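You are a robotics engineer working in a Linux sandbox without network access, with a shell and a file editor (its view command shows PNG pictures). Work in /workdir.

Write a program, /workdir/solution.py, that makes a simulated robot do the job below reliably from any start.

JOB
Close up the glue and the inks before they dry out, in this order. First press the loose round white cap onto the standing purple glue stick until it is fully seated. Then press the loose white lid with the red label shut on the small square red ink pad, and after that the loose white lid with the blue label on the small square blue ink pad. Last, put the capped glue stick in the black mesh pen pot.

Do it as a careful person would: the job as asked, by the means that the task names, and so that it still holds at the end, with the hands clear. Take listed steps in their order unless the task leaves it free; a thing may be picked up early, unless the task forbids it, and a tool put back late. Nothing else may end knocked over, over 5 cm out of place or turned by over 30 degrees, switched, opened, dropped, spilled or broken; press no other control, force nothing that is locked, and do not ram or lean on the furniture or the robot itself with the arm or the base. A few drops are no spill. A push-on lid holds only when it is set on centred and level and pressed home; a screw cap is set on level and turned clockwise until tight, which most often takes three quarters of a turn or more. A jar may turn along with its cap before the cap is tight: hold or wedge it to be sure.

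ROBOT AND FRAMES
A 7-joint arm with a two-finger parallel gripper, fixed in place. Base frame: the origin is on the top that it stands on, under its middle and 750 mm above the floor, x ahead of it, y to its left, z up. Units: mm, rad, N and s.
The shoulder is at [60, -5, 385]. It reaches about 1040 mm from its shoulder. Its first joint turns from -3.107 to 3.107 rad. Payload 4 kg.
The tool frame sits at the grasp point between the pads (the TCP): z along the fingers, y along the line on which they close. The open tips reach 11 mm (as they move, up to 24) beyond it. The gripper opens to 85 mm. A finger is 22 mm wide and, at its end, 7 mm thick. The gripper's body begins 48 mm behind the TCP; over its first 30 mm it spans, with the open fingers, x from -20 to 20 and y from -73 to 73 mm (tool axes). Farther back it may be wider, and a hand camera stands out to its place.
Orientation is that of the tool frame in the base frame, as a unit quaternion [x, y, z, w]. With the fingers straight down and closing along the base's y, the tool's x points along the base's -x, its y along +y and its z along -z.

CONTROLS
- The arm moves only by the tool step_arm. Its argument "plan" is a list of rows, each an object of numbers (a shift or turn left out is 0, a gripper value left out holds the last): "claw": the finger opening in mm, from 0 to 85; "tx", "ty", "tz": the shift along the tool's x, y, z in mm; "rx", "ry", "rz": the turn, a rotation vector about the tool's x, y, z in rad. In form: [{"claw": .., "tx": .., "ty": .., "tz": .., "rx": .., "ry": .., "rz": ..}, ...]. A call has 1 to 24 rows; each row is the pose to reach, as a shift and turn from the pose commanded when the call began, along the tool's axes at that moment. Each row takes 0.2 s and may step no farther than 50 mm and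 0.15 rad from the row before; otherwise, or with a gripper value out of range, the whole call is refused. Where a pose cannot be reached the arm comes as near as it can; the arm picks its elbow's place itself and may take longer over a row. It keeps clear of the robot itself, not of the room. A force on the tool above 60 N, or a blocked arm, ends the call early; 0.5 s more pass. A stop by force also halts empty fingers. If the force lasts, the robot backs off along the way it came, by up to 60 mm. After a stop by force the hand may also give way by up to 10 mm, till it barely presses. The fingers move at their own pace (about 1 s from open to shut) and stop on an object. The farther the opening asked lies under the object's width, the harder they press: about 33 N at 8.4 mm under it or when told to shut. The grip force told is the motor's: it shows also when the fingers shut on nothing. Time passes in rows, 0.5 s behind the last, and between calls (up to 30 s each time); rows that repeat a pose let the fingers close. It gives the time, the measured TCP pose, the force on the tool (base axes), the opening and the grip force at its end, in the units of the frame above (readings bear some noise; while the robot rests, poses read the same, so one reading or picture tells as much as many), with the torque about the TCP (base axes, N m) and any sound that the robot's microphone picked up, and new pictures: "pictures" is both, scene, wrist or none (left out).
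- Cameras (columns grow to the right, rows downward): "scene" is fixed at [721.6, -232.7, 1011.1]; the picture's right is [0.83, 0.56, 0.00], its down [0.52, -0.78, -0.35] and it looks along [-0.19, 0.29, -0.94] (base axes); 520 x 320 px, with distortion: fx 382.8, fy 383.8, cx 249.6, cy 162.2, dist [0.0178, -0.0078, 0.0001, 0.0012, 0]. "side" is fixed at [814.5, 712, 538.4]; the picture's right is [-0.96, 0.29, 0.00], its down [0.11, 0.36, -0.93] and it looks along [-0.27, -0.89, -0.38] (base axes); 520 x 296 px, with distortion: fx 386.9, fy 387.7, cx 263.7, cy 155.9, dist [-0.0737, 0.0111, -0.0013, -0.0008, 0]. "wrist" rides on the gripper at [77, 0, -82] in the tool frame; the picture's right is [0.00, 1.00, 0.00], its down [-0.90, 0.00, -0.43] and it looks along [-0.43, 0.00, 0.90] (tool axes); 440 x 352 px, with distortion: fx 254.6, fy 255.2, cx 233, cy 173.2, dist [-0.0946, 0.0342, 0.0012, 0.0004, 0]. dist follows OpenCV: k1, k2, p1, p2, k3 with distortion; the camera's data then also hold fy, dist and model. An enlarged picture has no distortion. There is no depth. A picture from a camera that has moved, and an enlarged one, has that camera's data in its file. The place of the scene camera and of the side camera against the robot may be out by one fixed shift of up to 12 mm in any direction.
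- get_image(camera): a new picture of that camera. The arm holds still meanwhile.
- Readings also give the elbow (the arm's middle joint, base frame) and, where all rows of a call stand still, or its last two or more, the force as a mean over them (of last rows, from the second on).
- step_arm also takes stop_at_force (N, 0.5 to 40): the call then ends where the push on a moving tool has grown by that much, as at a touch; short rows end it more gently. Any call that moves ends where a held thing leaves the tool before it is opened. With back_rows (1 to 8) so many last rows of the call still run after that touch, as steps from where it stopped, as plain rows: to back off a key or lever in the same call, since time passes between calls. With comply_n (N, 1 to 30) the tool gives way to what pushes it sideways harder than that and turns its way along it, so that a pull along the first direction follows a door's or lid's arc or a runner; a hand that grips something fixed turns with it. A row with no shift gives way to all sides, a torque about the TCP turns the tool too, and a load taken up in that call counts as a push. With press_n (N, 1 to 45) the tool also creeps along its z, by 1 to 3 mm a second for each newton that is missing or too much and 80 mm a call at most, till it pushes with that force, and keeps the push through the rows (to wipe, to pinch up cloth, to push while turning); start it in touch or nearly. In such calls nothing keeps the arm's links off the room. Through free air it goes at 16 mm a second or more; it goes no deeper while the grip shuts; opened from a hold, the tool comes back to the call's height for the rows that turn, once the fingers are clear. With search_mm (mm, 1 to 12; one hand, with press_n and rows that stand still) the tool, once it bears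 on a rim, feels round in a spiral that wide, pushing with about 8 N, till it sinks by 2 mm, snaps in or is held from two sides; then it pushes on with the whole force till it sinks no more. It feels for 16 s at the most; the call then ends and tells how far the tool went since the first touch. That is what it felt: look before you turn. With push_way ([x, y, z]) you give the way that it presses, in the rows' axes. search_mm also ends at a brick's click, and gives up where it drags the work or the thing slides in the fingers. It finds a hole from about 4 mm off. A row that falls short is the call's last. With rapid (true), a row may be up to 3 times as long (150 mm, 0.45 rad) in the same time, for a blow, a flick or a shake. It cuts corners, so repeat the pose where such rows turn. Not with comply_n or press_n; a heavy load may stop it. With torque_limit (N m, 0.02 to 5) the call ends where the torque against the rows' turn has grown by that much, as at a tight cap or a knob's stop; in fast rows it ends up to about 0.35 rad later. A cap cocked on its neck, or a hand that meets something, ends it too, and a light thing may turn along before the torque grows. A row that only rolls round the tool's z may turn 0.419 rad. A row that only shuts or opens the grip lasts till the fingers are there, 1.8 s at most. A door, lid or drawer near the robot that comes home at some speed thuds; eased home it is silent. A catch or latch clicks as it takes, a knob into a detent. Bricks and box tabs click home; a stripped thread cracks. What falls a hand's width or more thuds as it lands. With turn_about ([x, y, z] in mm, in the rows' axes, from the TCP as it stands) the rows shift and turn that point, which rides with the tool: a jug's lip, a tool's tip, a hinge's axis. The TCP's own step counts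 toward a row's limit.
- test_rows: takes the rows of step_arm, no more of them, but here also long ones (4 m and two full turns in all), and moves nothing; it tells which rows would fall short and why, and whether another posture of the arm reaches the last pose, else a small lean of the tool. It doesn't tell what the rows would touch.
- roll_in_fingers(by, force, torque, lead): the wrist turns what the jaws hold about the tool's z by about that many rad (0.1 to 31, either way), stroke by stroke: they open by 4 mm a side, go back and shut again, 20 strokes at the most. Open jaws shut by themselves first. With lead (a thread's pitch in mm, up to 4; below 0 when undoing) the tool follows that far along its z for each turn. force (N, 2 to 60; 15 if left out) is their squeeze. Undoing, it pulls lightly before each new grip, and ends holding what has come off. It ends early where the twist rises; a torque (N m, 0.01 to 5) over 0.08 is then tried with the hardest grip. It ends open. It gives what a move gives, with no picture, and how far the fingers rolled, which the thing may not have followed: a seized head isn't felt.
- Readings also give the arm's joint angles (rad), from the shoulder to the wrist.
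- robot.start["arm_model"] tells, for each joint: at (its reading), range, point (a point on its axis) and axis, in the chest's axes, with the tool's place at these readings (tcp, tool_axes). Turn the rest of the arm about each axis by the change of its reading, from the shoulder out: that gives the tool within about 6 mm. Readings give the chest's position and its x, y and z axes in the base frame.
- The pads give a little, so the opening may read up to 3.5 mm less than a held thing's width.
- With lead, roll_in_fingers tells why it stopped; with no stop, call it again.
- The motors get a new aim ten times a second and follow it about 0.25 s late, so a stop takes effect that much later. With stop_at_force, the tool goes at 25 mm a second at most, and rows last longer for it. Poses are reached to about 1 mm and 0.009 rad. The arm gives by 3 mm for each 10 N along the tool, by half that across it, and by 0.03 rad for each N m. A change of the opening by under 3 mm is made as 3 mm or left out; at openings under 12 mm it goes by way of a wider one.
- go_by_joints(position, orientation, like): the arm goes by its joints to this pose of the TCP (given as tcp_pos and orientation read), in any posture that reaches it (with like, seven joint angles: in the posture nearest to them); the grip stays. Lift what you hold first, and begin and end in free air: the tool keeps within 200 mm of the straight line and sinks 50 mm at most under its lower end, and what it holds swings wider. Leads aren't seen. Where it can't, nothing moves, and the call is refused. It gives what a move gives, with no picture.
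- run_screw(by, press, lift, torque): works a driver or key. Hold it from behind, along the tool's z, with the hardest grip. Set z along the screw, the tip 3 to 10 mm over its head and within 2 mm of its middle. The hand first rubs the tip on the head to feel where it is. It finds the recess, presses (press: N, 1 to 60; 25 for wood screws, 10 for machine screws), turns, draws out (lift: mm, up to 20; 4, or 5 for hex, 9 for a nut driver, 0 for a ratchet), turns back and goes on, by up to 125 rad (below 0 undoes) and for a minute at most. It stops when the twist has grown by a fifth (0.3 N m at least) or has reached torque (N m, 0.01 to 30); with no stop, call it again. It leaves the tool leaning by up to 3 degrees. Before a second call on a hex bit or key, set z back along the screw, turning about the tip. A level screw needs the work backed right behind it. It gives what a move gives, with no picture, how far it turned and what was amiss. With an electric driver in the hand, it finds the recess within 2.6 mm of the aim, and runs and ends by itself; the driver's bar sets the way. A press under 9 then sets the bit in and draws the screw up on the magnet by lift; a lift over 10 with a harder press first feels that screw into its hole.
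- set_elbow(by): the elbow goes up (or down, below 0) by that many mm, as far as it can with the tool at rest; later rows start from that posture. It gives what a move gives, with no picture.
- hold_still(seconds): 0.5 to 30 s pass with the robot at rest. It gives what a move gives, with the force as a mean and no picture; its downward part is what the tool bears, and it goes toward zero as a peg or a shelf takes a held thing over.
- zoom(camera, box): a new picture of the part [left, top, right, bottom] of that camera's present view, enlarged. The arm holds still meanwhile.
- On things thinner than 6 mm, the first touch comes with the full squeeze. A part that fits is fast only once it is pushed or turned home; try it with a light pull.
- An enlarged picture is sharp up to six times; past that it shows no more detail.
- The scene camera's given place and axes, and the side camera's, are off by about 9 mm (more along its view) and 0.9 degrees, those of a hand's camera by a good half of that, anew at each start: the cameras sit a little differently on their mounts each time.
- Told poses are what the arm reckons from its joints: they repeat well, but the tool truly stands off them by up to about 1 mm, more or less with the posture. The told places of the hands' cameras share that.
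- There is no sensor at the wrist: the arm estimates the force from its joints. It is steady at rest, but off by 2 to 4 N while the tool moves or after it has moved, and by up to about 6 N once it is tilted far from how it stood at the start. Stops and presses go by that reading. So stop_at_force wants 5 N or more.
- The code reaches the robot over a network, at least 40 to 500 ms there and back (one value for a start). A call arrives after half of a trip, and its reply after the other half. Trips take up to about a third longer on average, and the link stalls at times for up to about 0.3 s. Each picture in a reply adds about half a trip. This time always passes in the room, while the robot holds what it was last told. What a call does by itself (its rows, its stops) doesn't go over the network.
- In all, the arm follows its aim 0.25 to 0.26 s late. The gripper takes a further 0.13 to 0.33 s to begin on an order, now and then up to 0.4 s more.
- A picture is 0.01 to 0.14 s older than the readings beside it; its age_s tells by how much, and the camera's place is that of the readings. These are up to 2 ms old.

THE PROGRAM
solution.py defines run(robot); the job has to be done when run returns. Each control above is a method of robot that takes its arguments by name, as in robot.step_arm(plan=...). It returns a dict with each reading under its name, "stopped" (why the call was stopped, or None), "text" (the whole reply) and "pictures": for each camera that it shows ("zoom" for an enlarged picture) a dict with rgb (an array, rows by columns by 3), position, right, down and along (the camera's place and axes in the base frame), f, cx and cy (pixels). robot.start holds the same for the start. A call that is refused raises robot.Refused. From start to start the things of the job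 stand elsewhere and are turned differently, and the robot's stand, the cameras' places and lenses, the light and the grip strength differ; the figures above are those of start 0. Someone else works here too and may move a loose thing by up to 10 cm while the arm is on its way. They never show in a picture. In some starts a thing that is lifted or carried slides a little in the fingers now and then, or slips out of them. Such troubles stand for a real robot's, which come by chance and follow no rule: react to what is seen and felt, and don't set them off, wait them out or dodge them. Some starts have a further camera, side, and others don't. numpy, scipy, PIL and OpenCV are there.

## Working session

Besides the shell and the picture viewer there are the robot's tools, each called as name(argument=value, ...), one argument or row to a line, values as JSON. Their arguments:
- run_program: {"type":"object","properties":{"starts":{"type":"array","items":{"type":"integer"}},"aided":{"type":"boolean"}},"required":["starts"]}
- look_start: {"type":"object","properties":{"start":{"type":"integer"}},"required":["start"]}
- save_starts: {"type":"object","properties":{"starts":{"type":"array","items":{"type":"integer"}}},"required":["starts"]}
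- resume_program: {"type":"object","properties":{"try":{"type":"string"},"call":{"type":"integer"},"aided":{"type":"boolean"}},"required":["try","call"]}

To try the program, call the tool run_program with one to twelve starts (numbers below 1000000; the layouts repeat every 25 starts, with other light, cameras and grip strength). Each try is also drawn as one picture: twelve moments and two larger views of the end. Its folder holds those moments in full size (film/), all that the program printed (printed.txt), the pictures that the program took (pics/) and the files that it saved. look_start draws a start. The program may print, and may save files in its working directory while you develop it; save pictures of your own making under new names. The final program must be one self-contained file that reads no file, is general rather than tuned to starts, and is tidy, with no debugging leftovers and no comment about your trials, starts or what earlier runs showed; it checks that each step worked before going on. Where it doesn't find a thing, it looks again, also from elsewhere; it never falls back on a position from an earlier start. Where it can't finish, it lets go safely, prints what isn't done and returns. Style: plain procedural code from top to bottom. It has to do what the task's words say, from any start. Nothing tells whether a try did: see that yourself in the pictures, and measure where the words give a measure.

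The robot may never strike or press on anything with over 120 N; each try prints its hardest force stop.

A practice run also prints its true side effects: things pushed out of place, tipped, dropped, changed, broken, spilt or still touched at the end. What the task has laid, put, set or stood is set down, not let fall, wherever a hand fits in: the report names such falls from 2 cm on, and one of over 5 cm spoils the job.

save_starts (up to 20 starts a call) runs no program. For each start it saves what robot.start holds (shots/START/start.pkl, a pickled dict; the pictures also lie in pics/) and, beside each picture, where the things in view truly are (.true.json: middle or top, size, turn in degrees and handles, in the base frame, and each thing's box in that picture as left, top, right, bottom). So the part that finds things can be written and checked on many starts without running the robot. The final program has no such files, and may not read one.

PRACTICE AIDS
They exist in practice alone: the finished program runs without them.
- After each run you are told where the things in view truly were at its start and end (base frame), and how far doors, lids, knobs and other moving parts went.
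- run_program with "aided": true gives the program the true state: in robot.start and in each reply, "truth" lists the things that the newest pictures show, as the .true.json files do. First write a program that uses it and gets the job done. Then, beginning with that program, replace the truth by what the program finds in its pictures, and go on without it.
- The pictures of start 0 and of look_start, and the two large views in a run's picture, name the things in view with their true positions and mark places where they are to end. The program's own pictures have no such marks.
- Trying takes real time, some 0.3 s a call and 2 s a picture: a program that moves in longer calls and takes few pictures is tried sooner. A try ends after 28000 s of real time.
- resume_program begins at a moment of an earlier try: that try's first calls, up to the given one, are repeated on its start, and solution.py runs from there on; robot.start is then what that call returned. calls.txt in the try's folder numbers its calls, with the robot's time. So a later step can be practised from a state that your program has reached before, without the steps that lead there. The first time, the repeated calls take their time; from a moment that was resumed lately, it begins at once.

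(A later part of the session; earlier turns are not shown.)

```bash
cd /workdir && ls && wc -l src/* && cat build.sh && cat src/a_head.py src/b_vision.py
```

```text
H.pkl
H2.pkl
ba.py
ba2.py
build.sh
devlib.py
exp.py
fing.py
m.png
m_scene0.png
m_scene1.png
m_side0.png
m_side1.png
m_wrist0.png
m_wrist1.png
mont.py
p1.py
p2.py
p3.py
p4.py
pics
rep.py
runs
shots
show_truth.py
solution.py
src
src_v1
start0
t_scene.py
truth.py
v1.py
v2.py
v3.py
v4.py
v5.py
v6.py
  140 src/a_head.py
  322 src/b_vision.py
  233 src/c_motion.py
  221 src/d_look.py
  389 src/e_task.py
   26 src/x_exp.py
   74 src/z_debug.py
 1405 total
cat src/a_head.py src/b_vision.py src/c_motion.py src/d_look.py src/e_task.py "$@" > solution.py
python3 -c "import ast;ast.parse(open('solution.py').read())"
"""Cap the glue stick, shut the red and the blue ink pad, and put the stick in the pen pot.

The fixed cameras tell roughly where things are. The hand camera, calibrated on the fingers,
then fits a model of each thing to the edges in its picture, on the table and in the grip.
Poses are 4 x 4 matrices in the base frame; lengths are in mm, forces in N.
"""
from types import SimpleNamespace

import cv2
import numpy as np
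from scipy.ndimage import maximum_filter, maximum_filter1d
from scipy.spatial.distance import cdist
from scipy.spatial.transform import Rotation

UP = np.array([0.0, 0.0, 1.0])


# ---------------------------------------------------------------- poses

def pose(position, axes=np.eye(3)):
    result = np.eye(4)
    result[:3, :3], result[:3, 3] = axes, position
    return result


def shift(x=0.0, y=0.0, z=0.0):
    return pose([x, y, z])


def turn(x=0.0, y=0.0, z=0.0):
    return pose([0, 0, 0], cv2.Rodrigues(np.array([x, y, z], float))[0])


def inverse(frame):
    return pose(-frame[:3, :3].T @ frame[:3, 3], frame[:3, :3].T)


def carry_points(frame, points):
    return np.asarray(points, float) @ frame[:3, :3].T + frame[:3, 3]


def nudged(frame, step, pivot):
    """The frame shifted by step[:3] and turned by step[3:] about a point, along the base's axes."""
    return shift(*(pivot + step[:3])) @ turn(*step[3:]) @ shift(*-pivot) @ frame


def rotation_vector(frame):
    return Rotation.from_matrix(frame[:3, :3]).as_rotvec()


def yaw_of(frame):
    return np.arctan2(frame[1, 0], frame[0, 0])


def is_upright(frame):
    return frame[2, 2] > 0.75


def unit(vectors):
    return vectors / np.maximum(np.linalg.norm(vectors, axis=-1, keepdims=True), 1e-9)


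def ramp(value, low, high):
    return np.clip((value - low) / (high - low), 0, 1)


def apart(a, b):
    """Distance between two poses over the table."""
    return np.linalg.norm(a[:2, 3] - b[:2, 3])


# ---------------------------------------------------------------- the things

def round_levels(*levels):
    return [(radius, radius, height) for radius, height in levels]


# A shape is a stack of rounded squares (half width, corner radius, height) over its foot.
# A hollow is the same, from its mouth inward.
LID = [(25, 8.1, 0), (25, 8.1, 10.5), (23.5, 6.6, 12)]
LID_HOLLOW = [(22.6, 5.7, 0), (22.6, 5.7, 10)]
LABEL = [(-18.95, -18.95, 12.17), (18.95, -18.95, 12.17), (18.95, -2.27, 12.17), (-18.95, -2.27, 12.17)]
PAD = [(25, 8.1, 1.2), (25, 8.1, 11), (24.45, 7.5, 12), (21.05, 4.6, 12), (20.55, 4.6, 15.3),
       (18, 3.1, 15.3), (18, 3.1, 18.95), (17, 2.2, 20)]
CAP = round_levels((12.48, 0), (12.48, 28), (11.46, 29))
CAP_HOLLOW = round_levels((10.8, 0), (10.8, 27))
BARREL = round_levels((12, 0), (12, 9.6), (12.43, 9.6), (12.43, 68))
STICK = BARREL + round_levels((9.74, 68), (9.74, 81.9), (8.37, 81.9), (8.2, 86.9))
CAPPED = BARREL + round_levels((12.48, 96), (11.46, 97))
POT = round_levels((39.9, 1), (41.1, 96.2))
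POT_HOLLOW = round_levels((38.2, 96.5), (38.3, 89), (38.2, 4.2))

UPRIGHT, ON_SIDE, UPSIDE_DOWN = np.eye(4), turn(x=np.pi / 2), turn(x=np.pi)


def thing(shape, hollow, hold, good, *looks):
    """Hold is the height to grip it at, good the least score that counts as seeing it.

    A look is a way it may rest, the colour that marks it then, that colour's middle and size,
    and the turn in degrees after which it looks the same. The first look is the upright one.
    """
    return SimpleNamespace(shape=shape, hollow=hollow, hold=hold, good=good, looks=looks,
                           colour=looks[0][1], height=shape[-1][2], width=2 * max(shape)[0])


def glue_stick(shape, hold):
    return thing(shape, [], hold, 0.4, (UPRIGHT, "purple", (0, 0, 50), 28, 1), (ON_SIDE, "purple", (0, 0, 36), 36, 360))


def lid(colour):
    return thing(LID, LID_HOLLOW, 6, 0.42, (UPRIGHT, colour, (0, -10.6, 12), 26, 360),
                 (UPSIDE_DOWN, "bright", (0, 0, 6), 48, 90))


def pad(colour):
    return thing(PAD, [], None, 0.42, (UPRIGHT, colour, (0, 0, 12), 50, 90))


THINGS = {
    "cap": thing(CAP, CAP_HOLLOW, 15, 0.5, (UPRIGHT, "bright", (0, 0, 29), 23, 1),
                 (ON_SIDE, "bright", (0, 0, 14), 26, 360), (UPSIDE_DOWN, "bright", (0, 0, 8), 26, 1)),
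    "stick": glue_stick(STICK, 52),
    "capped stick": glue_stick(CAPPED, 83),
    "red lid": lid("red"),
    "blue lid": lid("blue"),
    "red pad": pad("red"),
    "blue pad": pad("blue"),
    "pot": thing(POT, POT_HOLLOW, None, 0.4, (UPRIGHT, "dark", (0, 0, 30), 80, 1)),
}

# What each loose thing goes on or in; the height of its foot when it is home and just before
# it enters the fit; and how closely it has to be centred there.
HOME = {
    "cap": SimpleNamespace(base="stick", seat=68, entry=84.5, slack=0.35),
    "red lid": SimpleNamespace(base="red pad", seat=12, entry=18.5, slack=0.5),
    "blue lid": SimpleNamespace(base="blue pad", seat=12, entry=18.5, slack=0.5),
    "capped stick": SimpleNamespace(base="pot", seat=4, entry=100, slack=3),
}


# ---------------------------------------------------------------- pictures

def camera_pose(picture):
    u, _, v = np.linalg.svd(np.column_stack([picture["right"], picture["down"], picture["along"]]))
    return pose(picture["position"], u @ v)


def make_view(picture, camera):
    """A picture with its camera, and how well each pixel fits each colour."""
    rgb = cv2.GaussianBlur(np.asarray(picture["rgb"], np.float32), (0, 0), 0.7)
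    lit = rgb[::3, ::3].reshape(-1, 3)
    plain = lit[(lit.min(1) > 0.72 * lit.max(1)) & (lit.max(1) > 0.45 * np.percentile(lit, 80))]
    grey = np.median(plain if len(plain) > 50 else lit, axis=0)
    r, g, b = np.moveaxis(np.log((rgb + 8) / (grey + 8)), 2, 0)
    light = (r + g + b) / 3
    tint = np.maximum(np.maximum(r, g), b) - np.minimum(np.minimum(r, g), b)
    colours = {
        "red": ramp(r - np.maximum(g, b), 0.15, 0.7) * ramp(g - b, 0.35, 0.15),
        "blue": ramp(b - r, 0.2, 0.7) * ramp(g - r, 0.03, 0.2) * ramp(b - g, 0.08, 0.25),
        "purple": ramp(b - g, 0.06, 0.28) * ramp(g - r, 0.12, 0.0) * ramp(b - r, -0.02, 0.08),
        "pale": ramp(tint, 0.32, 0.18) * ramp(light, -1.0, -0.6),
        "dark": ramp(light, -0.25, -0.65) * ramp(tint, 0.35, 0.2),
        "bright": light - tint,
    }
    return SimpleNamespace(rgb=rgb, colours=colours, camera=camera, free=np.ones(light.shape, np.float32),
                           focal=np.array([picture["f"], picture.get("fy", picture["f"])]),
                           centre=np.array([picture["cx"], picture["cy"]]),
                           lens=picture.get("dist", np.zeros(5)))


def project(view, points):
    local = carry_points(inverse(view.camera), points)
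    depth = np.maximum(local[..., 2], 1.0)
    x, y = local[..., 0] / depth, local[..., 1] / depth
    k1, k2, p1, p2, k3 = view.lens
    rr = np.minimum(x * x + y * y, 2.0)
    k = 1 + rr * (k1 + rr * (k2 + rr * k3))
    bent = [x * k + 2 * p1 * x * y + p2 * (rr + 2 * x * x), y * k + p1 * (rr + 2 * y * y) + 2 * p2 * x * y]
    return np.clip(np.stack(bent, -1) * view.focal + view.centre, -5000, 5000)


def pixels_per_mm(view, point):
    return view.focal[0] / max(carry_points(inverse(view.camera), point)[2], 20.0)


def sample(image, pixels, border=cv2.BORDER_REPLICATE):
    pixels = np.asarray(pixels, np.float32)
    grid = pixels if pixels.ndim == 3 else pixels[None]
    values = cv2.remap(image, grid[..., 0], grid[..., 1], cv2.INTER_LINEAR, borderMode=border)
    return values if pixels.ndim == 3 else values[0]


def in_sight(view, pixels):
    return sample(view.free, pixels, cv2.BORDER_CONSTANT) > 0.9


def hide(view, points):
    """Leave out of the view what lies behind the hull of these points."""
    cv2.fillConvexPoly(view.free, cv2.convexHull(np.rint(project(view, points)).astype(np.int32)), 0.0)


# ---------------------------------------------------------------- models

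def ring(half, radius, height):
    """Points round one level of a shape, and their outward directions."""
    if half - radius < 0.01:
        angles = np.arange(48) * np.pi / 24
        corners = np.zeros((48, 2))
    else:
        angles = np.concatenate([np.radians([0] * 10 + [22.5, 45, 67.5]) + k * np.pi / 2 for k in range(4)])
        side = np.column_stack([np.ones(13), np.r_[np.linspace(-0.9, 0.9, 10), 1, 1, 1]])
        corners = np.vstack([side, side[:, ::-1] * [-1, 1], -side, side[:, ::-1] * [1, -1]])
    outward = np.column_stack([np.cos(angles), np.sin(angles), 0 * angles])
    return np.column_stack([corners * (half - radius), height + 0 * angles]) + radius * outward, outward


def rings(levels):
    return np.vstack([ring(*level)[0] for level in levels])


def bulk(name, frame):
    return carry_points(frame, rings(THINGS[name].shape))


def middle(name, frame):
    return carry_points(frame, THINGS[name].height / 2 * UP)


def resting(name, attitude):
    """The pose in which a thing rests on the table in this attitude, with its middle over the origin."""
    return shift(*-middle(name, attitude)[:2], -min(bulk(name, attitude)[:, 2].min(), attitude[2, 3])) @ attitude


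def outside_by(half, radius, points):
    """How far points lie outside a rounded square."""
    return np.linalg.norm(np.maximum(np.abs(points[..., :2]) - np.asarray(half - radius)[..., None], 0), axis=-1) - radius


def unhidden(name, points, eye):
    """Which points of a thing the thing itself does not hide from the eye."""
    half, radius, height = np.array(THINGS[name].shape, float).T
    height = height + 1e-4 * np.arange(len(height))
    steps = np.array([0.4, 0.8, 1.5, 2.5, 4, 6, 9, 13, 18, 24, 32, 42, 55, 70])
    probes = points[:, None] + unit(eye - points)[:, None] * steps[:, None]
    z = probes[..., 2]
    solid = outside_by(np.interp(z, height, half), np.interp(z, height, radius), probes) < -0.05
    seen = ~(solid & (z > height[0] + 0.05) & (z < height[-1] - 0.05)).any(1)
    if THINGS[name].hollow:
        (half, radius, mouth), floor = THINGS[name].hollow[0], THINGS[name].hollow[-1][2]
        if (eye[2] - mouth) * (mouth - floor) > 0:
            exits = points + (eye - points) * ((mouth - points[:, 2]) / (eye[2] - points[:, 2] + 1e-6))[:, None]
            seen |= ((outside_by(half, radius, points) < 0.3) & (outside_by(half, radius, exits) < 0.01)
                     & ((points[:, 2] - floor) * (mouth - floor) >= 0))
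    return seen


def line(start, end, count):
    return np.linspace(start, end, count), np.tile(unit(np.subtract(end, start)), (count, 1))


def outline(name, frame, view):
    """Points on the edges of a thing that the camera sees, and the edges' directions."""
    shape = THINGS[name].shape
    eye = carry_points(inverse(frame), view.camera[:3, 3])
    edges = [(points, np.cross(UP, outward)) for points, outward in (ring(*level) for level in shape + THINGS[name].hollow)]
    for (half, radius, low), (_, _, high) in zip(shape, shape[1:]):
        distance = np.hypot(*eye[:2])
        if half == radius and high - low > 5 and distance > radius + 3:
            for side in (-1, 1):
                angle = np.arctan2(eye[1], eye[0]) + side * np.arccos(radius / distance)
                x, y = radius * np.cos(angle), radius * np.sin(angle)
                edges.append(line((x, y, low + 1), (x, y, high - 1), int(np.clip((high - low) / 2, 6, 20))))
    if shape is LID:
        edges += [[part[1:-1] for part in line(a, b, 16)] for a, b in zip(LABEL, LABEL[1:] + LABEL[:1])]
    points, directions = (np.vstack(parts) for parts in zip(*edges))
    seen = unhidden(name, points, eye)
    return carry_points(frame, points[seen]), directions[seen] @ frame[:3, :3].T


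def painted(name):
    """Patches of a thing's surface as (colour, points)."""
    shape, colour = THINGS[name].shape, THINGS[name].colour
    barrel = round_levels((12.5, 16), (12.5, 28), (12.5, 40), (12.5, 52), (12.5, 64))
    if shape is LID:
        label = [(x, y, 12.2) for x in np.linspace(-17, 17, 9) for y in (-17, -15.5, -10.6, -5.7, -4.2)]
        white = [(21.5, 5, 12.2), (25, 8.1, 6), (23.8, 7, 0), (7, 2, 9.9), (15, 3, 9.9)]
        return [(colour, np.array(label)), ("pale", rings(white)[::2])]
    if shape is PAD:
        patches = [(colour, [(8, 2, 20), (15, 2, 20), (23, 6, 12), (25, 8.1, 7)])]
    elif shape is CAP:
        patches = [("pale", round_levels((4, 29), (9, 29), (12.5, 7), (12.5, 21), (11.6, 0)))]
    elif shape is POT:
        patches = [(colour, round_levels((39.6, 98), (40, 4), (15, 4.3), (30, 4.3)))]
    elif shape is STICK:
        patches = [(colour, barrel + round_levels((11.2, 68), (9.8, 75))), ("pale", round_levels((5, 87)))]
    else:
        patches = [(colour, barrel), ("pale", round_levels((6, 97), (12.5, 74), (12.5, 80), (12.5, 90)))]
    return [(paint, rings(levels)[::2]) for paint, levels in patches]


# ---------------------------------------------------------------- fitting

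def edge_profiles(view, points, directions, pivot, reach):
    """Edge strength across each model edge, and how a small motion moves the model across it."""
    pixels = project(view, points)
    seen = in_sight(view, pixels)
    if seen.sum() < 20:
        return None
    points, pixels = points[seen], pixels[seen]
    along = unit(project(view, points + 0.1 * directions[seen]) - pixels)
    across = along[:, ::-1] * [-1, 1]
    slide = np.column_stack([((project(view, points + 0.1 * axis) - pixels) * across).sum(1) * 10
                             for axis in np.eye(3)])
    offsets = np.arange(-np.ceil(reach) - 1, np.ceil(reach) + 1.1, 0.5)
    centres = pixels[:, None] + across[:, None] * offsets[:, None]
    spread = min(3.0, 1.2 * pixels_per_mm(view, pivot))
    colours = sum(sample(view.rgb, centres + t * along[:, None]) for t in np.linspace(-spread, spread, 5)) / 5
    strength = np.linalg.norm(np.gradient(colours, 0.5, axis=1), axis=2)
    return offsets, strength, np.hstack([slide, np.cross(points - pivot, slide)])


def credit(strength):
    return strength ** 2 / (strength ** 2 + 12)


def best_shift(view, edges, pivot, ways, span):
    """The shift along the given ways, up to span, that lays the model's edges best on the picture's."""
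    scale = pixels_per_mm(view, pivot)
    found = edge_profiles(view, *edges, pivot, 2 * span * scale + 2)
    if found is None:
        return np.zeros(3), 0.0
    offsets, strength, motion = found
    strength = credit(strength) + 0.15 * np.log1p(strength / 4)
    grid = np.stack(np.meshgrid(*[np.linspace(-1, 1, 17 if len(ways) == 2 else 13)] * len(ways)), -1)
    grid = grid.reshape(-1, len(ways)) @ ways
    best = np.zeros(3)
    for size in (span, span / 4, span / 12):
        widened = maximum_filter1d(strength, 1 + 2 * int(size / 8 * scale), axis=1)
        shifts = best + size * grid
        columns = np.clip(np.rint((shifts @ motion[:, :3].T - offsets[0]) * 2), 0, len(offsets) - 1).astype(int)
        scores = widened[np.arange(len(widened)), columns].mean(1)
        best = shifts[scores.argmax()]
    return best, scores.max()


def refine(views, edges_at, frame, pivot, leeway):
    """Pull a model onto the nearest edges; leeway is the 6 x 6 covariance of its pose.

    Gives the pose and the share of the model's edges that the pictures bear out.
    """
    moved, support = np.zeros(6), 0.0
    stiffness = np.linalg.inv(leeway)
    for window in (0.7, 0.5, 0.35, 0.25, 0.2, 0.2):
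        normal, pull, hits = stiffness.copy(), -stiffness @ moved, []
        for view in views:
            width = max(1.0, window * pixels_per_mm(view, pivot))
            found = edge_profiles(view, *edges_at(nudged(frame, moved, pivot), view), pivot + moved[:3], 2 * width)
            if found is None:
                continue
            offsets, strength, motion = found
            rows = np.arange(len(strength))
            peaks = strength >= maximum_filter1d(strength, 3, axis=1)
            k = 1 + (np.sqrt(strength) * peaks * np.exp(-0.5 * (offsets / width) ** 2))[:, 1:-1].argmax(1)
            before, top, after = strength[rows, k - 1], strength[rows, k], strength[rows, k + 1]
            miss = offsets[k] + 0.25 * np.clip((before - after) / np.minimum(before - 2 * top + after, -1e-6), -1, 1)
            weight = credit(top) * peaks[rows, k] / (1 + (1.6 * miss / width) ** 2)
            normal += motion.T @ (motion * weight[:, None])
            pull += motion.T @ (miss * weight)
            hits.append(credit(top) * peaks[rows, k] * (np.abs(miss) < width))
        if not hits:
            return frame, 0.0
        moved = moved + np.linalg.solve(normal, pull)
        support = np.concatenate(hits).mean()
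    return nudged(frame, moved, pivot), support


def colour_match(name, frame, view):
    """How well the picture's colours on and round a thing fit it, from 0 to 1."""
    colour = THINGS[name].colour
    pixels = project(view, bulk(name, frame))
    hull = pixels[cv2.convexHull(pixels.astype(np.float32), returnPoints=False)[:, 0]]
    hull = np.vstack([hull + t * (np.roll(hull, 1, 0) - hull) for t in (0, 0.33, 0.67)])
    around = hull + unit(hull - pixels.mean(0)) * (1.5 + 3 * pixels_per_mm(view, frame[:3, 3]))
    around = around[in_sight(view, around)]
    if len(around) == 0 or in_sight(view, pixels).mean() < 0.4:
        return 0.0
    outside = sample(view.colours[colour], around)
    match = 1.0 if colour == "bright" else 1 - outside.mean()
    eye = carry_points(inverse(frame), view.camera[:3, 3])
    for paint, points in painted(name):
        pixels = project(view, carry_points(frame, points))
        pixels = pixels[unhidden(name, points, eye) & in_sight(view, pixels)]
        if len(pixels) == 0:
            match *= 0.8
            continue
        match *= sample(view.colours[paint], pixels).mean()
        if colour == "bright":
            match *= 0.4 + 0.6 * ramp(np.percentile(sample(view.colours[colour], pixels), 75) - np.median(outside), 0, 0.15)
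    return match


ON_TABLE = np.diag(np.array([3, 3, 0.4, 0.002, 0.002, 0.1]) ** 2)
ASKEW = np.diag(np.array([3, 3, 3, 0.1, 0.1, 0.1]) ** 2)


def fit(name, guesses, view, span, leeway=ON_TABLE, ways=np.eye(3)[:2], by_colour=0.7):
    """The pose near one of the guesses that explains the picture best, and its score from 0 to 1."""
    def colour_factor(frame):
        return 1 - by_colour + by_colour * colour_match(name, frame, view)

    tried = []
    for guess in guesses:
        step, score = best_shift(view, outline(name, guess, view), middle(name, guess), ways, span)
        tried.append((shift(*step) @ guess, score * colour_factor(shift(*step) @ guess)))
    results = []
    for frame, _ in best_first(tried)[:3]:
        frame, support = refine([view], lambda at, seen: outline(name, at, seen), frame, middle(name, frame), leeway)
        results.append((frame, support * colour_factor(frame)))
    return best_first(results)[0]


def best_first(scored):
    return sorted(scored, key=lambda entry: -entry[1])


def spots(view, colour, size, height, around, radius):
    """Places at a height and within a radius where a colour shows in about this size, best first."""
    ticks = np.arange(-radius - 2 * size, radius + 2 * size, size / 12)
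    places = np.stack([*np.meshgrid(around[0] + ticks, around[1] + ticks), np.full((len(ticks),) * 2, height)], -1)
    pixels = project(view, places)
    seen = in_sight(view, pixels).astype(np.float32)
    flat = sample(view.colours[colour], pixels)

    def blurred(sigma):
        return cv2.GaussianBlur(flat * seen, (0, 0), sigma) / (cv2.GaussianBlur(seen, (0, 0), sigma) + 1e-3)

    response = blurred(3) - blurred(9)
    if colour == "bright":
        sharp = blurred(1.5)
        rim = [np.roll(sharp, (round(10 * np.cos(a)), round(10 * np.sin(a))), (0, 1)) for a in np.arange(12) * np.pi / 6]
        response = np.minimum(2 * response, blurred(2.5) - np.sort(rim, axis=0)[-2])
    near = np.linalg.norm(places[..., :2] - around[:2], axis=-1) < radius
    peaks = (response == maximum_filter(response, 9)) & (response > 0.02) & near & (seen > 0)
    return places[peaks][np.argsort(-response[peaks])[:25]]


def recognise(name, view, around, radius, tumbled=False):
    """Poses within a radius at which the picture may show a thing, with scores, best first."""
    fits = []
    for attitude, colour, mark, size, period in THINGS[name].looks[:None if tumbled else 1]:
        rest = resting(name, attitude)
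        mark = carry_points(rest, mark)
        likely = []
        for rank, spot in enumerate(spots(view, colour, size, mark[2], around, radius)):
            frames = [shift(*spot) @ turn(z=yaw) @ shift(*-mark) @ rest for yaw in np.radians(np.arange(0, period, 10))]
            matches = best_first([(frame, colour_match(name, frame, view)) for frame in frames])
            guesses = [frame for frame, _ in matches[:None if colour == "bright" else 6]]
            likely.append((guesses, matches[0][1] / (1 + 0.15 * rank)))
        fits += [fit(name, guesses, view, 8 + size / 5) for guesses, _ in best_first(likely)[:5]]
    return best_first(fits)
```

```bash
cd /workdir && cat src/c_motion.py src/d_look.py
```

```text
# ---------------------------------------------------------------- the arm and the room

SHOULDER = np.array([60.0, 0.0, 385.0])
UPPER_ARM, FOREARM, WRIST_TO_TCP = 420.8, 314.3, 309.5
BASE_PLATE = np.array([[-125.0, -160.0, 0.0], [135.0, 215.0, 105.0]])
COLUMNS = [(60, 0, 70), (-60, 160, 45)]
FINGERS_DOWN = turn(x=np.pi)
TRAVEL_HEIGHT, CARRY_HEIGHT = 122, 30


def bearing(point):
    return np.arctan2(point[1] - SHOULDER[1], point[0] - SHOULDER[0])


def hand_axes(heading, lean):
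    """Fingers down with the camera toward the heading, then the fingers swung that way by the lean."""
    return turn(z=heading) @ FINGERS_DOWN @ turn(y=lean)


def fingertip(width):
    """How far the tips reach beyond the TCP at this opening."""
    return np.sqrt(57.15 ** 2 - (width / 2 - 5.6) ** 2) - 32.85


def hand_balls(width):
    """Balls (x, y, z, radius) that cover the hand in the tool frame; the first twelve are the fingers."""
    y, tip = width / 2, fingertip(width)
    finger = [(x, y + out, tip - back, radius) for x in (-5.5, 5.5)
              for out, back, radius in ((4, 5.5, 5.5), (7, 14, 6.5), (7, 27, 7))]
    links = [(0, y + 12, tip - 48, 18), (0, y + 25, tip - 48, 13), (0, y / 2 + 38, -55, 16), (0, 56, -80, 17),
             (0, 15, -66, 21), (62, 25, -178, 30), (84, 30, -96, 26)]
    body = [(0, 0, -110, 42), (0, 0, -150, 43), (0, 0, -195, 47), (0, 0, -250, 50), (0, 0, -310, 58), (84, 0, -96, 30)]
    mirror = [1, -1, 1, 1]
    return np.vstack([finger, np.multiply(finger, mirror), links, np.multiply(links, mirror), body])


def skin(name):
    """Points all over the sides and the top of a thing."""
    shape, top = THINGS[name].shape, THINGS[name].height
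    points = [ring(*max(shape)[:2], z)[0][::1 if shape is POT else 3] for z in np.linspace(0, top, int(top / 12) + 2)]
    return np.vstack(points + ([] if shape is POT else [[top * UP]]))


def obstacles(job, *ignored):
    far_away = np.full((1, 3), 1e4)
    return np.vstack([far_away] + [carry_points(frame, skin(name))
                                   for name, frame in job.places.items() if name not in ignored])


def clearance(tool, width, points):
    """The least gap between the hand and the points, the robot's base, and the table behind the fingers."""
    balls = hand_balls(width)
    centres, radii = carry_points(tool, balls[:, :3]), balls[:, 3]
    gaps = [cdist(centres, points).min(1), np.linalg.norm(centres - np.clip(centres, *BASE_PLATE), axis=1)]
    gaps += [np.linalg.norm(centres[:, :2] - (x, y), axis=1) - radius for x, y, radius in COLUMNS]
    return min((np.min(gaps, axis=0) - radii).min(), (centres[12:, 2] - radii[12:]).min() - 8)


def rise_needed(job, tool, floor, points):
    """How far the hand and its load must rise to be above the floor height and above all that is near."""
    balls = hand_balls(min(job.width, 85))
    if job.held:
        balls = np.vstack([balls, np.pad(carry_points(job.grip, skin(job.held)), ((0, 0), (0, 1)))])
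    centres, radii = carry_points(tool, balls[:, :3]), balls[:, 3]
    near = cdist(centres[:, :2], points[:, :2]) < radii[:, None] + 25
    near_plate = np.linalg.norm((centres - np.clip(centres, *BASE_PLATE))[:, :2], axis=1) < radii + 20
    tops = np.maximum((near * points[:, 2]).max(1), near_plate * BASE_PLATE[1, 2])
    return (np.maximum(tops + 11, floor) - centres[:, 2] + radii).max()


def raised(job, tool):
    """The pose lifted until the hand and its load pass over everything on the table."""
    return shift(z=max(0.0, rise_needed(job, tool, TRAVEL_HEIGHT, obstacles(job)))) @ tool


def swing_and_twist(tool):
    """The hand's lean and its roll, counted from fingers down with the camera away from the robot."""
    relative = inverse(hand_axes(bearing(tool[:3, 3]), 0)) @ tool
    lean = np.arccos(np.clip(relative[2, 2], -1, 1))
    swing = unit(np.cross(UP, relative[:3, 2])) * lean
    rest = inverse(turn(*swing)) @ relative
    return swing, np.arctan2(rest[1, 0], rest[0, 0])


def posture(tool):
    """Joint angles for a tool pose, with the elbow up."""
    wrist = tool[:3, 3] - WRIST_TO_TCP * tool[:3, 2] - SHOULDER
    elbow = np.arccos(np.clip((wrist @ wrist - UPPER_ARM ** 2 - FOREARM ** 2) / (2 * UPPER_ARM * FOREARM), -1, 1))
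    swing = np.arctan2(wrist[1], wrist[0])
    shoulder = (np.arctan2(np.hypot(*wrist[:2]), wrist[2])
                - np.arctan2(FOREARM * np.sin(elbow), UPPER_ARM + FOREARM * np.cos(elbow)))
    hand = inverse(turn(z=swing) @ turn(y=shoulder + elbow)) @ tool @ turn(z=np.pi)
    side = 1 if hand[0, 2] > 0 else -1
    return np.array([swing, shoulder, 0.0, elbow, -np.arctan2(side * hand[1, 2], side * hand[0, 2]),
                     side * np.arccos(np.clip(hand[2, 2], -1, 1)), -np.arctan2(side * hand[2, 1], -side * hand[2, 0])])


def strain(tool, width, points):
    """How awkward a tool pose is; infinite where it is out of reach or would collide."""
    stretch = np.linalg.norm(tool[:3, 3] - WRIST_TO_TCP * tool[:3, 2] - SHOULDER)
    if not 252 < stretch < 730:
        return np.inf
    swing, twist = swing_and_twist(tool)
    joints = posture(tool)
    if abs(twist) > 2.9 or abs(joints[5]) > 1.95 or abs(joints[6]) > 2.95:
        return np.inf
    gap = clearance(tool, width, points)
    if gap < 2:
        return np.inf
    return (3 * np.linalg.norm(swing) + 0.4 * twist ** 2 + 4 * ramp(stretch, 700, 730) ** 2
            + 2 * ramp(stretch, 290, 252) + 8 * ramp(gap, 24, 2) ** 2)


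def cheapest_first(options):
    return sorted((option for option in options if option[0] < np.inf), key=lambda option: option[0])


# ---------------------------------------------------------------- moving

def note(job, reply):
    """Keep the readings of a reply, and notice when the load has left the fingers."""
    job.tool = pose(reply["tcp_pos"], Rotation.from_quat(reply["orientation"]).as_matrix())
    job.width = reply["grip_width"]
    job.force = np.array(reply["contact_force"], float)
    job.joints = reply["joint angles"]
    job.stopped = reply["stopped"]
    job.sounds += " ".join(row for row in reply["text"].splitlines() if row.startswith("heard"))
    if job.held and job.width < job.held_width - 5:
        print(f"The {job.held} has slipped out of the fingers.")
        frame = job.tool @ job.grip
        job.places[job.held] = shift(*middle(job.held, frame)[:2]) @ turn(z=yaw_of(frame))
        job.tumbled.add(job.held)
        job.held = None


def step(job, poses, claw=None, **options):
    """One call of rows through these poses, taken as steps from where the tool is."""
    plan = []
    for tool in poses:
        relative = inverse(job.tool) @ tool
        row = dict(zip(("tx", "ty", "tz", "rx", "ry", "rz"), np.r_[relative[:3, 3], rotation_vector(relative)].tolist()))
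        plan.append(row if claw is None else {**row, "claw": float(claw)})
    note(job, job.robot.step_arm(plan=plan, **options))


def set_fingers(job, width):
    note(job, job.robot.step_arm(plan=[{"claw": float(width)}]))


def route(start, goal, pace):
    """Poses in a line from start to goal, bent round the robot's column, with the wrist clear of its stops."""
    ends = [np.hstack([tool[:3, 3], *swing_and_twist(tool)]) for tool in (start, goal)]
    way = np.linspace(*ends, 60)
    reach = np.linalg.norm(way[:, :2] - SHOULDER[:2], axis=1, keepdims=True)
    way[:, :2] = SHOULDER[:2] + (way[:, :2] - SHOULDER[:2]) * np.maximum(1, min(320, *reach[[0, -1], 0]) / reach)
    change = np.diff(way, axis=0)
    turning = np.linalg.norm(change[:, 3:6], axis=1) + np.abs(change[:, 6]) + np.abs(np.diff(bearing(way.T)))
    rows = np.r_[0, np.cumsum(np.maximum(np.linalg.norm(change[:, :3], axis=1) / pace, turning / 0.135) + 1e-6)]
    marks = np.linspace(0, rows[-1], int(np.ceil(rows[-1])) + 1)[1:]
    return [shift(*at[:3]) @ hand_axes(bearing(at), 0) @ turn(*at[3:6]) @ turn(z=at[6])
            for at in np.column_stack([np.interp(marks, rows, column) for column in way.T])]


def alike(a, b, slack=4):
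    miss = inverse(a) @ b
    return np.linalg.norm(miss[:3, 3]) < slack and np.linalg.norm(rotation_vector(miss)) < 0.04


def move(job, goals, claw=None):
    """Through free air by way of the goals. Tells whether the last one was reached."""
    pace = 33 if job.held else 45
    for _ in range(8):
        poses, start, done = [], job.tool, 0
        for goal in goals:
            poses, start = poses + route(start, goal, pace), goal
            done += len(poses) <= 24
        step(job, poses[:24], claw)
        if job.stopped or len(poses) <= 24:
            break
        goals = goals[done:]
    return not job.stopped and alike(job.tool, goals[-1])


def feel_way(job, offset, pace=4):
    """Slowly in a straight line, stopping at a touch. Tells whether the end was reached untouched."""
    goal = shift(*offset) @ job.tool
    count = int(np.clip(np.linalg.norm(offset) / pace, 2, 24))
    step(job, [shift(*t * offset) @ job.tool for t in np.linspace(0, 1, count + 1)[1:]], stop_at_force=7)
    return not job.stopped and alike(job.tool, goal)


def low_route(job, goal):
    """Poses that carry the load just above the table, round tall things or else over them."""
    points, direct = obstacles(job), route(job.tool, goal, 20)
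    halfway = direct[len(direct) // 2]
    on_table = np.array(job.spots + [frame[:2, 3] for frame in job.places.values()]) - halfway[:2, 3]
    options = []
    for detour in [(0, 0)] + [110 * unit(way) for way in on_table if np.linalg.norm(way) > 110]:
        via = shift(*detour) @ halfway
        poses = [job.tool] + route(job.tool, via, 20) + route(via, goal, 20)
        needed = np.array([tool[2, 3] + rise_needed(job, tool, CARRY_HEIGHT, points) for tool in poses])
        needed[[0, -1]] = np.maximum(needed[[0, -1]], [job.tool[2, 3], goal[2, 3]])
        steps = np.abs(np.subtract.outer(*[np.arange(len(poses))] * 2))
        heights = (needed - 25 * np.maximum(steps - 1, 0)).max(1)
        options.append((heights.sum(), [shift(z=z - tool[2, 3]) @ tool for z, tool in zip(heights, poses)]))
    return cheapest_first(options)[0][1]


def travel(job, goal, claw=None):
    """Up, across and down to a pose. Tells whether it was reached."""
    if job.held and (move(job, low_route(job, goal) + [goal]) or job.stopped):
        return not job.stopped
    start, above = raised(job, job.tool), raised(job, goal)
    if not alike(job.tool, start) and not move(job, [start]) and job.stopped:
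        return False
    if not move(job, [above], claw) or abs(job.joints[2]) > 1.3:
        if job.stopped or not go_by_joints(job, above):
            return False
    return alike(job.tool, goal) or move(job, [goal])


def go_by_joints(job, goal):
    """To a high pose in the arm's plain posture. Tells whether it was reached."""
    move(job, [shift(z=50) @ raised(job, job.tool)])
    high = shift(z=50) @ goal
    try:
        note(job, job.robot.go_by_joints(position=high[:3, 3].tolist(), like=posture(high).tolist(),
                                         orientation=Rotation.from_matrix(high[:3, :3]).as_quat().tolist()))
    except job.robot.Refused:
        pass
    return move(job, [goal])


# ---------------------------------------------------------------- looking

LOOKOUTS = [shift(*SHOULDER[:2]) @ turn(z=way) @ shift(400, 0, 340) @ hand_axes(0, 0.7) for way in (-0.8, 0.8, 0, -1.5, 1.4)]
MOUNT_LEEWAY = np.diag(np.array([2, 2, 2, 0.008, 0.008, 0.008]) ** 2)


def snap(job, camera, box=None):
    """A new view from a camera, enlarged if a box is given, without what the hand hides."""
    if box is None:
        picture = job.robot.get_image(camera=camera)["pictures"][camera]
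    else:
        picture = job.robot.zoom(camera=camera, box=[int(value) for value in box])["pictures"]["zoom"]
    if camera != "wrist":
        return make_view(picture, camera_pose(picture))
    tool = camera_pose(picture) @ inverse(job.told_mount)
    view = make_view(picture, tool @ job.mount)
    view.tool = tool
    y, tip = job.width / 2, fingertip(job.width)
    for side in (-1, 1):
        for x, ys, zs in ((11.3, (y - 0.4, y + 7), (tip + 0.3, tip - 38)), (8, (y, y + 15), (tip - 5, tip - 38)),
                          (19, (y + 2, y + 36), (tip - 33, tip - 62))):
            hide(view, carry_points(tool, [(a, side * b, c) for a in (-x, x) for b in ys for c in zs]))
    hide(view, carry_points(tool, [(a, b, c) for a in (-21, 21) for b in (-45, 45) for c in (-47, -62)]))
    return view


def hide_load(job, view):
    if job.held and hasattr(view, "tool"):
        hide(view, carry_points(view.tool @ job.grip, 1.06 * rings(THINGS[job.held].shape) - 0.5 * UP))
    return view


def zoom_on(job, camera, points, margin):
    """An enlarged view that holds the points with a margin in mm round them."""
    whole = job.lenses[camera]
    if camera == "wrist":
        whole.camera = job.tool @ job.mount
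    size = np.array(whole.free.shape[::-1])
    pixels = project(whole, points)
    low, high = np.clip(pixels.min(0), 0, size), np.clip(pixels.max(0), 0, size)
    share = (high - low + 2 * margin * pixels_per_mm(whole, np.mean(points, axis=0))) / size
    half = size * np.clip(share.max(), 1 / 6, 0.98) / 2
    centre = np.clip((low + high) / 2, half, size - half)
    return snap(job, camera, np.r_[centre - half, centre + half])


def finger_edges(width):
    y, tip = width / 2 - 0.07, fingertip(width)
    root = tip - 37.35
    edges = []
    for s in (-1, 1):
        edges += [line((10.95, s * (y + 1.57), root + 2), (10.95, s * (y + 1.57), tip - 7), 14),
                  line((10.95, s * (y + 6.58), root + 2), (10.95, s * (y + 6.58), tip - 7), 14),
                  line((10.95, s * (y + 2.3), root), (10.95, s * (y + 5.9), root), 8),
                  line((9.7, s * (y + 0.8), tip - 1.57), (9.7, s * (y + 5.8), tip - 1.57), 8),
                  line((-10.97, s * y, root + 2), (-10.97, s * y, tip - 8), 14),
                  line((-5, s * y, tip), (5, s * y, tip), 8)]
    return [np.vstack(parts) for parts in zip(*edges)]


def finger_view(job, sides, margin):
    """An enlarged view of one finger or both, in the tool frame."""
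    edges = finger_edges(job.width)
    view = zoom_on(job, "wrist", carry_points(job.tool, edges[0][np.isin(np.sign(edges[0][:, 1]), sides)]), margin)
    view.camera, view.edges = job.mount, edges
    view.free[:] = 1
    return view


def shifted_fingers(error, view):
    return carry_points(error, view.edges[0]), view.edges[1] @ error[:3, :3].T


def calibrate(job):
    """Find how the hand camera really sits, from the edges of the fingers. Tells whether they fit."""
    job.mount, tcp = job.told_mount, np.zeros(3)
    set_fingers(job, 30)
    note(job, job.robot.hold_still(seconds=0.5))
    both = finger_view(job, (-1, 1), 10)
    fits = []
    for depth in range(-21, 22, 3):
        error = shift(*depth * job.mount[:3, 2])
        error = shift(*best_shift(both, shifted_fingers(error, both), tcp, job.mount[:3, :2].T, 12)[0]) @ error
        fits.append(refine([both], shifted_fingers, error, tcp, MOUNT_LEEWAY))
    job.mount = both.camera = inverse(best_first(fits)[0][0]) @ job.mount
    set_fingers(job, 85)
    note(job, job.robot.hold_still(seconds=0.5))
    views = [both, finger_view(job, (-1,), 4), finger_view(job, (1,), 4)]
    error = np.eye(4)
    for _ in range(3):
        error, support = refine(views, shifted_fingers, error, tcp, MOUNT_LEEWAY)
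    job.mount = inverse(error) @ job.mount
    return support


def seats(job, name):
    """The poses in which a thing is home on its base."""
    base = job.places[HOME[name].base]
    count = 4 if THINGS[name].shape is LID else 24
    return [shift(*base[:3, 3]) @ turn(z=yaw_of(base) + 2 * np.pi * k / count) @ shift(z=HOME[name].seat) for k in range(count)]


def over_base(job, name, frame, distance):
    return name in HOME and HOME[name].base in job.places and apart(frame, job.places[HOME[name].base]) < distance


def measure(job, name, guess, camera="wrist"):
    """Fit a thing that rests near the guess in an enlarged picture. Gives its pose, or None."""
    tumbled, centre = name in job.tumbled, middle(name, guess)
    points = [bulk(name, guess)]
    perched = []
    if tumbled and over_base(job, name, guess, 45):
        heights = np.linspace(1, THINGS[HOME[name].base].height - HOME[name].seat, 4)
        perched = [shift(z=z) @ seat for seat in seats(job, name)[:4] for z in heights]
        points.append(bulk(name, perched[0]))
    view = hide_load(job, zoom_on(job, camera, np.vstack(points), 20 if tumbled else 12))
    fits = [fit(name, [nudged(guess, np.r_[0, 0, 0, 0, 0, yaw], centre) for yaw in (0, -0.14, 0.14)], view, 8)]
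    if tumbled or fits[0][1] < 1.3 * THINGS[name].good:
        fits += recognise(name, view, centre, 40, tumbled)
    if tumbled and name in job.places:
        fits.append(fit(name, [job.places[name]], view, 12))
    if perched:
        fits.append(fit(name, perched, view, 12, ASKEW))
    frame, score = best_first(fits)[0]
    return frame if score > THINGS[name].good else None


def measure_grip(job):
    """Find how the load sits in the fingers. Tells whether it is seen there."""
    view = zoom_on(job, "wrist", bulk(job.held, job.tool @ job.grip), 8)
    axes = view.tool[:3, :3]
    pinch = carry_points(view.tool, [0, 0, fingertip(job.width) - 8])
    spread = np.kron(np.eye(2), axes) @ np.diag([2, 0.3, 2, 0.004, 0.02, 0.008])
    for pitches in ([0, -4, 4, -9, 9, -15, 15], [-21, 21, -28, 28, -36, 36, -45, 45]):
        guesses = [nudged(view.tool @ job.grip, np.r_[0, 0, 0, axes[:, 1] * pitch], pinch) for pitch in np.radians(pitches)]
        frame, support = fit(job.held, guesses, view, 10, spread @ spread.T, axes.T[::2], by_colour=0)
        if support > 0.5:
            job.grip = inverse(view.tool) @ frame
            return True
    return False


def viewpoint(job, point):
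    """A high tool pose from which the hand camera sees the point at a slant, or None."""
    sight, points = job.mount @ turn(x=0.15), obstacles(job)
    options = []
    for heading in bearing(point) + np.radians([0, -40, 40, -80, 80]):
        for lean in np.radians(np.arange(-30, 70, 5)):
            axes = hand_axes(heading, lean)
            camera = axes @ sight
            tool = raised(job, shift(*(point - 290 * camera[:3, 2] - camera[:3, 3])) @ axes)
            options.append((strain(tool, 85, points) + 4 * ramp(np.hypot(*camera[:2, 2]), 0.33, 0.1), tool))
    options = cheapest_first(options)
    return options[0][1] if options else None


def look_at(job, point):
    tool = viewpoint(job, point)
    return tool is not None and travel(job, tool, None if job.held else 85)


def visit(job, name, guess):
    """Look for a thing round the guess with the hand camera, and note where the tall things near it are."""
    if not look_at(job, middle(name, guess)):
        return False
    view = hide_load(job, snap(job, "wrist"))
    for other in ("stick", "capped stick", "pot"):
        if other in job.places and other != name:
            for frame, score in recognise(other, view, job.places[other][:2, 3], 120)[:1]:
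                if score > 1.3 * THINGS[other].good and apart(frame, job.places[other]) > 8:
                    job.places[other] = frame
    found = recognise(name, view, guess[:2, 3], 240 if name in job.tumbled else 160, name in job.tumbled)
    for place in distinct([frame for frame, score in found[:4] if score > 0.7 * THINGS[name].good] + [guess]):
        frame = measure(job, name, place)
        if frame is not None:
            job.places[name] = frame
            return True
    return False


def distinct(frames):
    return [frame for k, frame in enumerate(frames) if all(apart(frame, other) > 20 for other in frames[:k])]


def sightings(job, names, camera):
    """For each name, the poses at which a camera's enlarged pictures show the thing, best first."""
    size = np.tile(job.lenses[camera].free.shape[::-1], 2)
    views = [hide_load(job, snap(job, camera, size * [x, y, x + 0.56, y + 0.56])) for x in (0, 0.44) for y in (0, 0.44)]
    seen = {}
    for name in names:
        found = best_first(entry for view in views for entry in recognise(name, view, SHOULDER, 1080, name in job.tumbled))
        guesses = distinct([frame for frame, score in found if score > 0.9 * THINGS[name].good])[:3]
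        seen[name] = [frame for frame in (measure(job, name, guess, camera) for guess in guesses) if frame is not None]
    return seen


def search(job, names):
    """Look for things with every camera and with the arm in several places. Tells whether all were found."""
    missing = list(names)
    for lookout in [None] + LOOKOUTS:
        for camera in job.lenses:
            if lookout is not None:
                travel(job, lookout, None if job.held else 85)
            for name, frames in sightings(job, missing, camera).items():
                if any(visit(job, name, frame) for frame in frames):
                    missing.remove(name)
            if not missing:
                return True
    return False


def locate(job, name):
    """Find a thing's exact pose: where it was last seen, then anywhere, then also fallen over."""
    if name in job.places and visit(job, name, job.places[name]):
        return True
    if name not in job.tumbled and len(THINGS[name].looks) > 1:
        job.tumbled.add(name)
        return locate(job, name)
    return search(job, [name])
```

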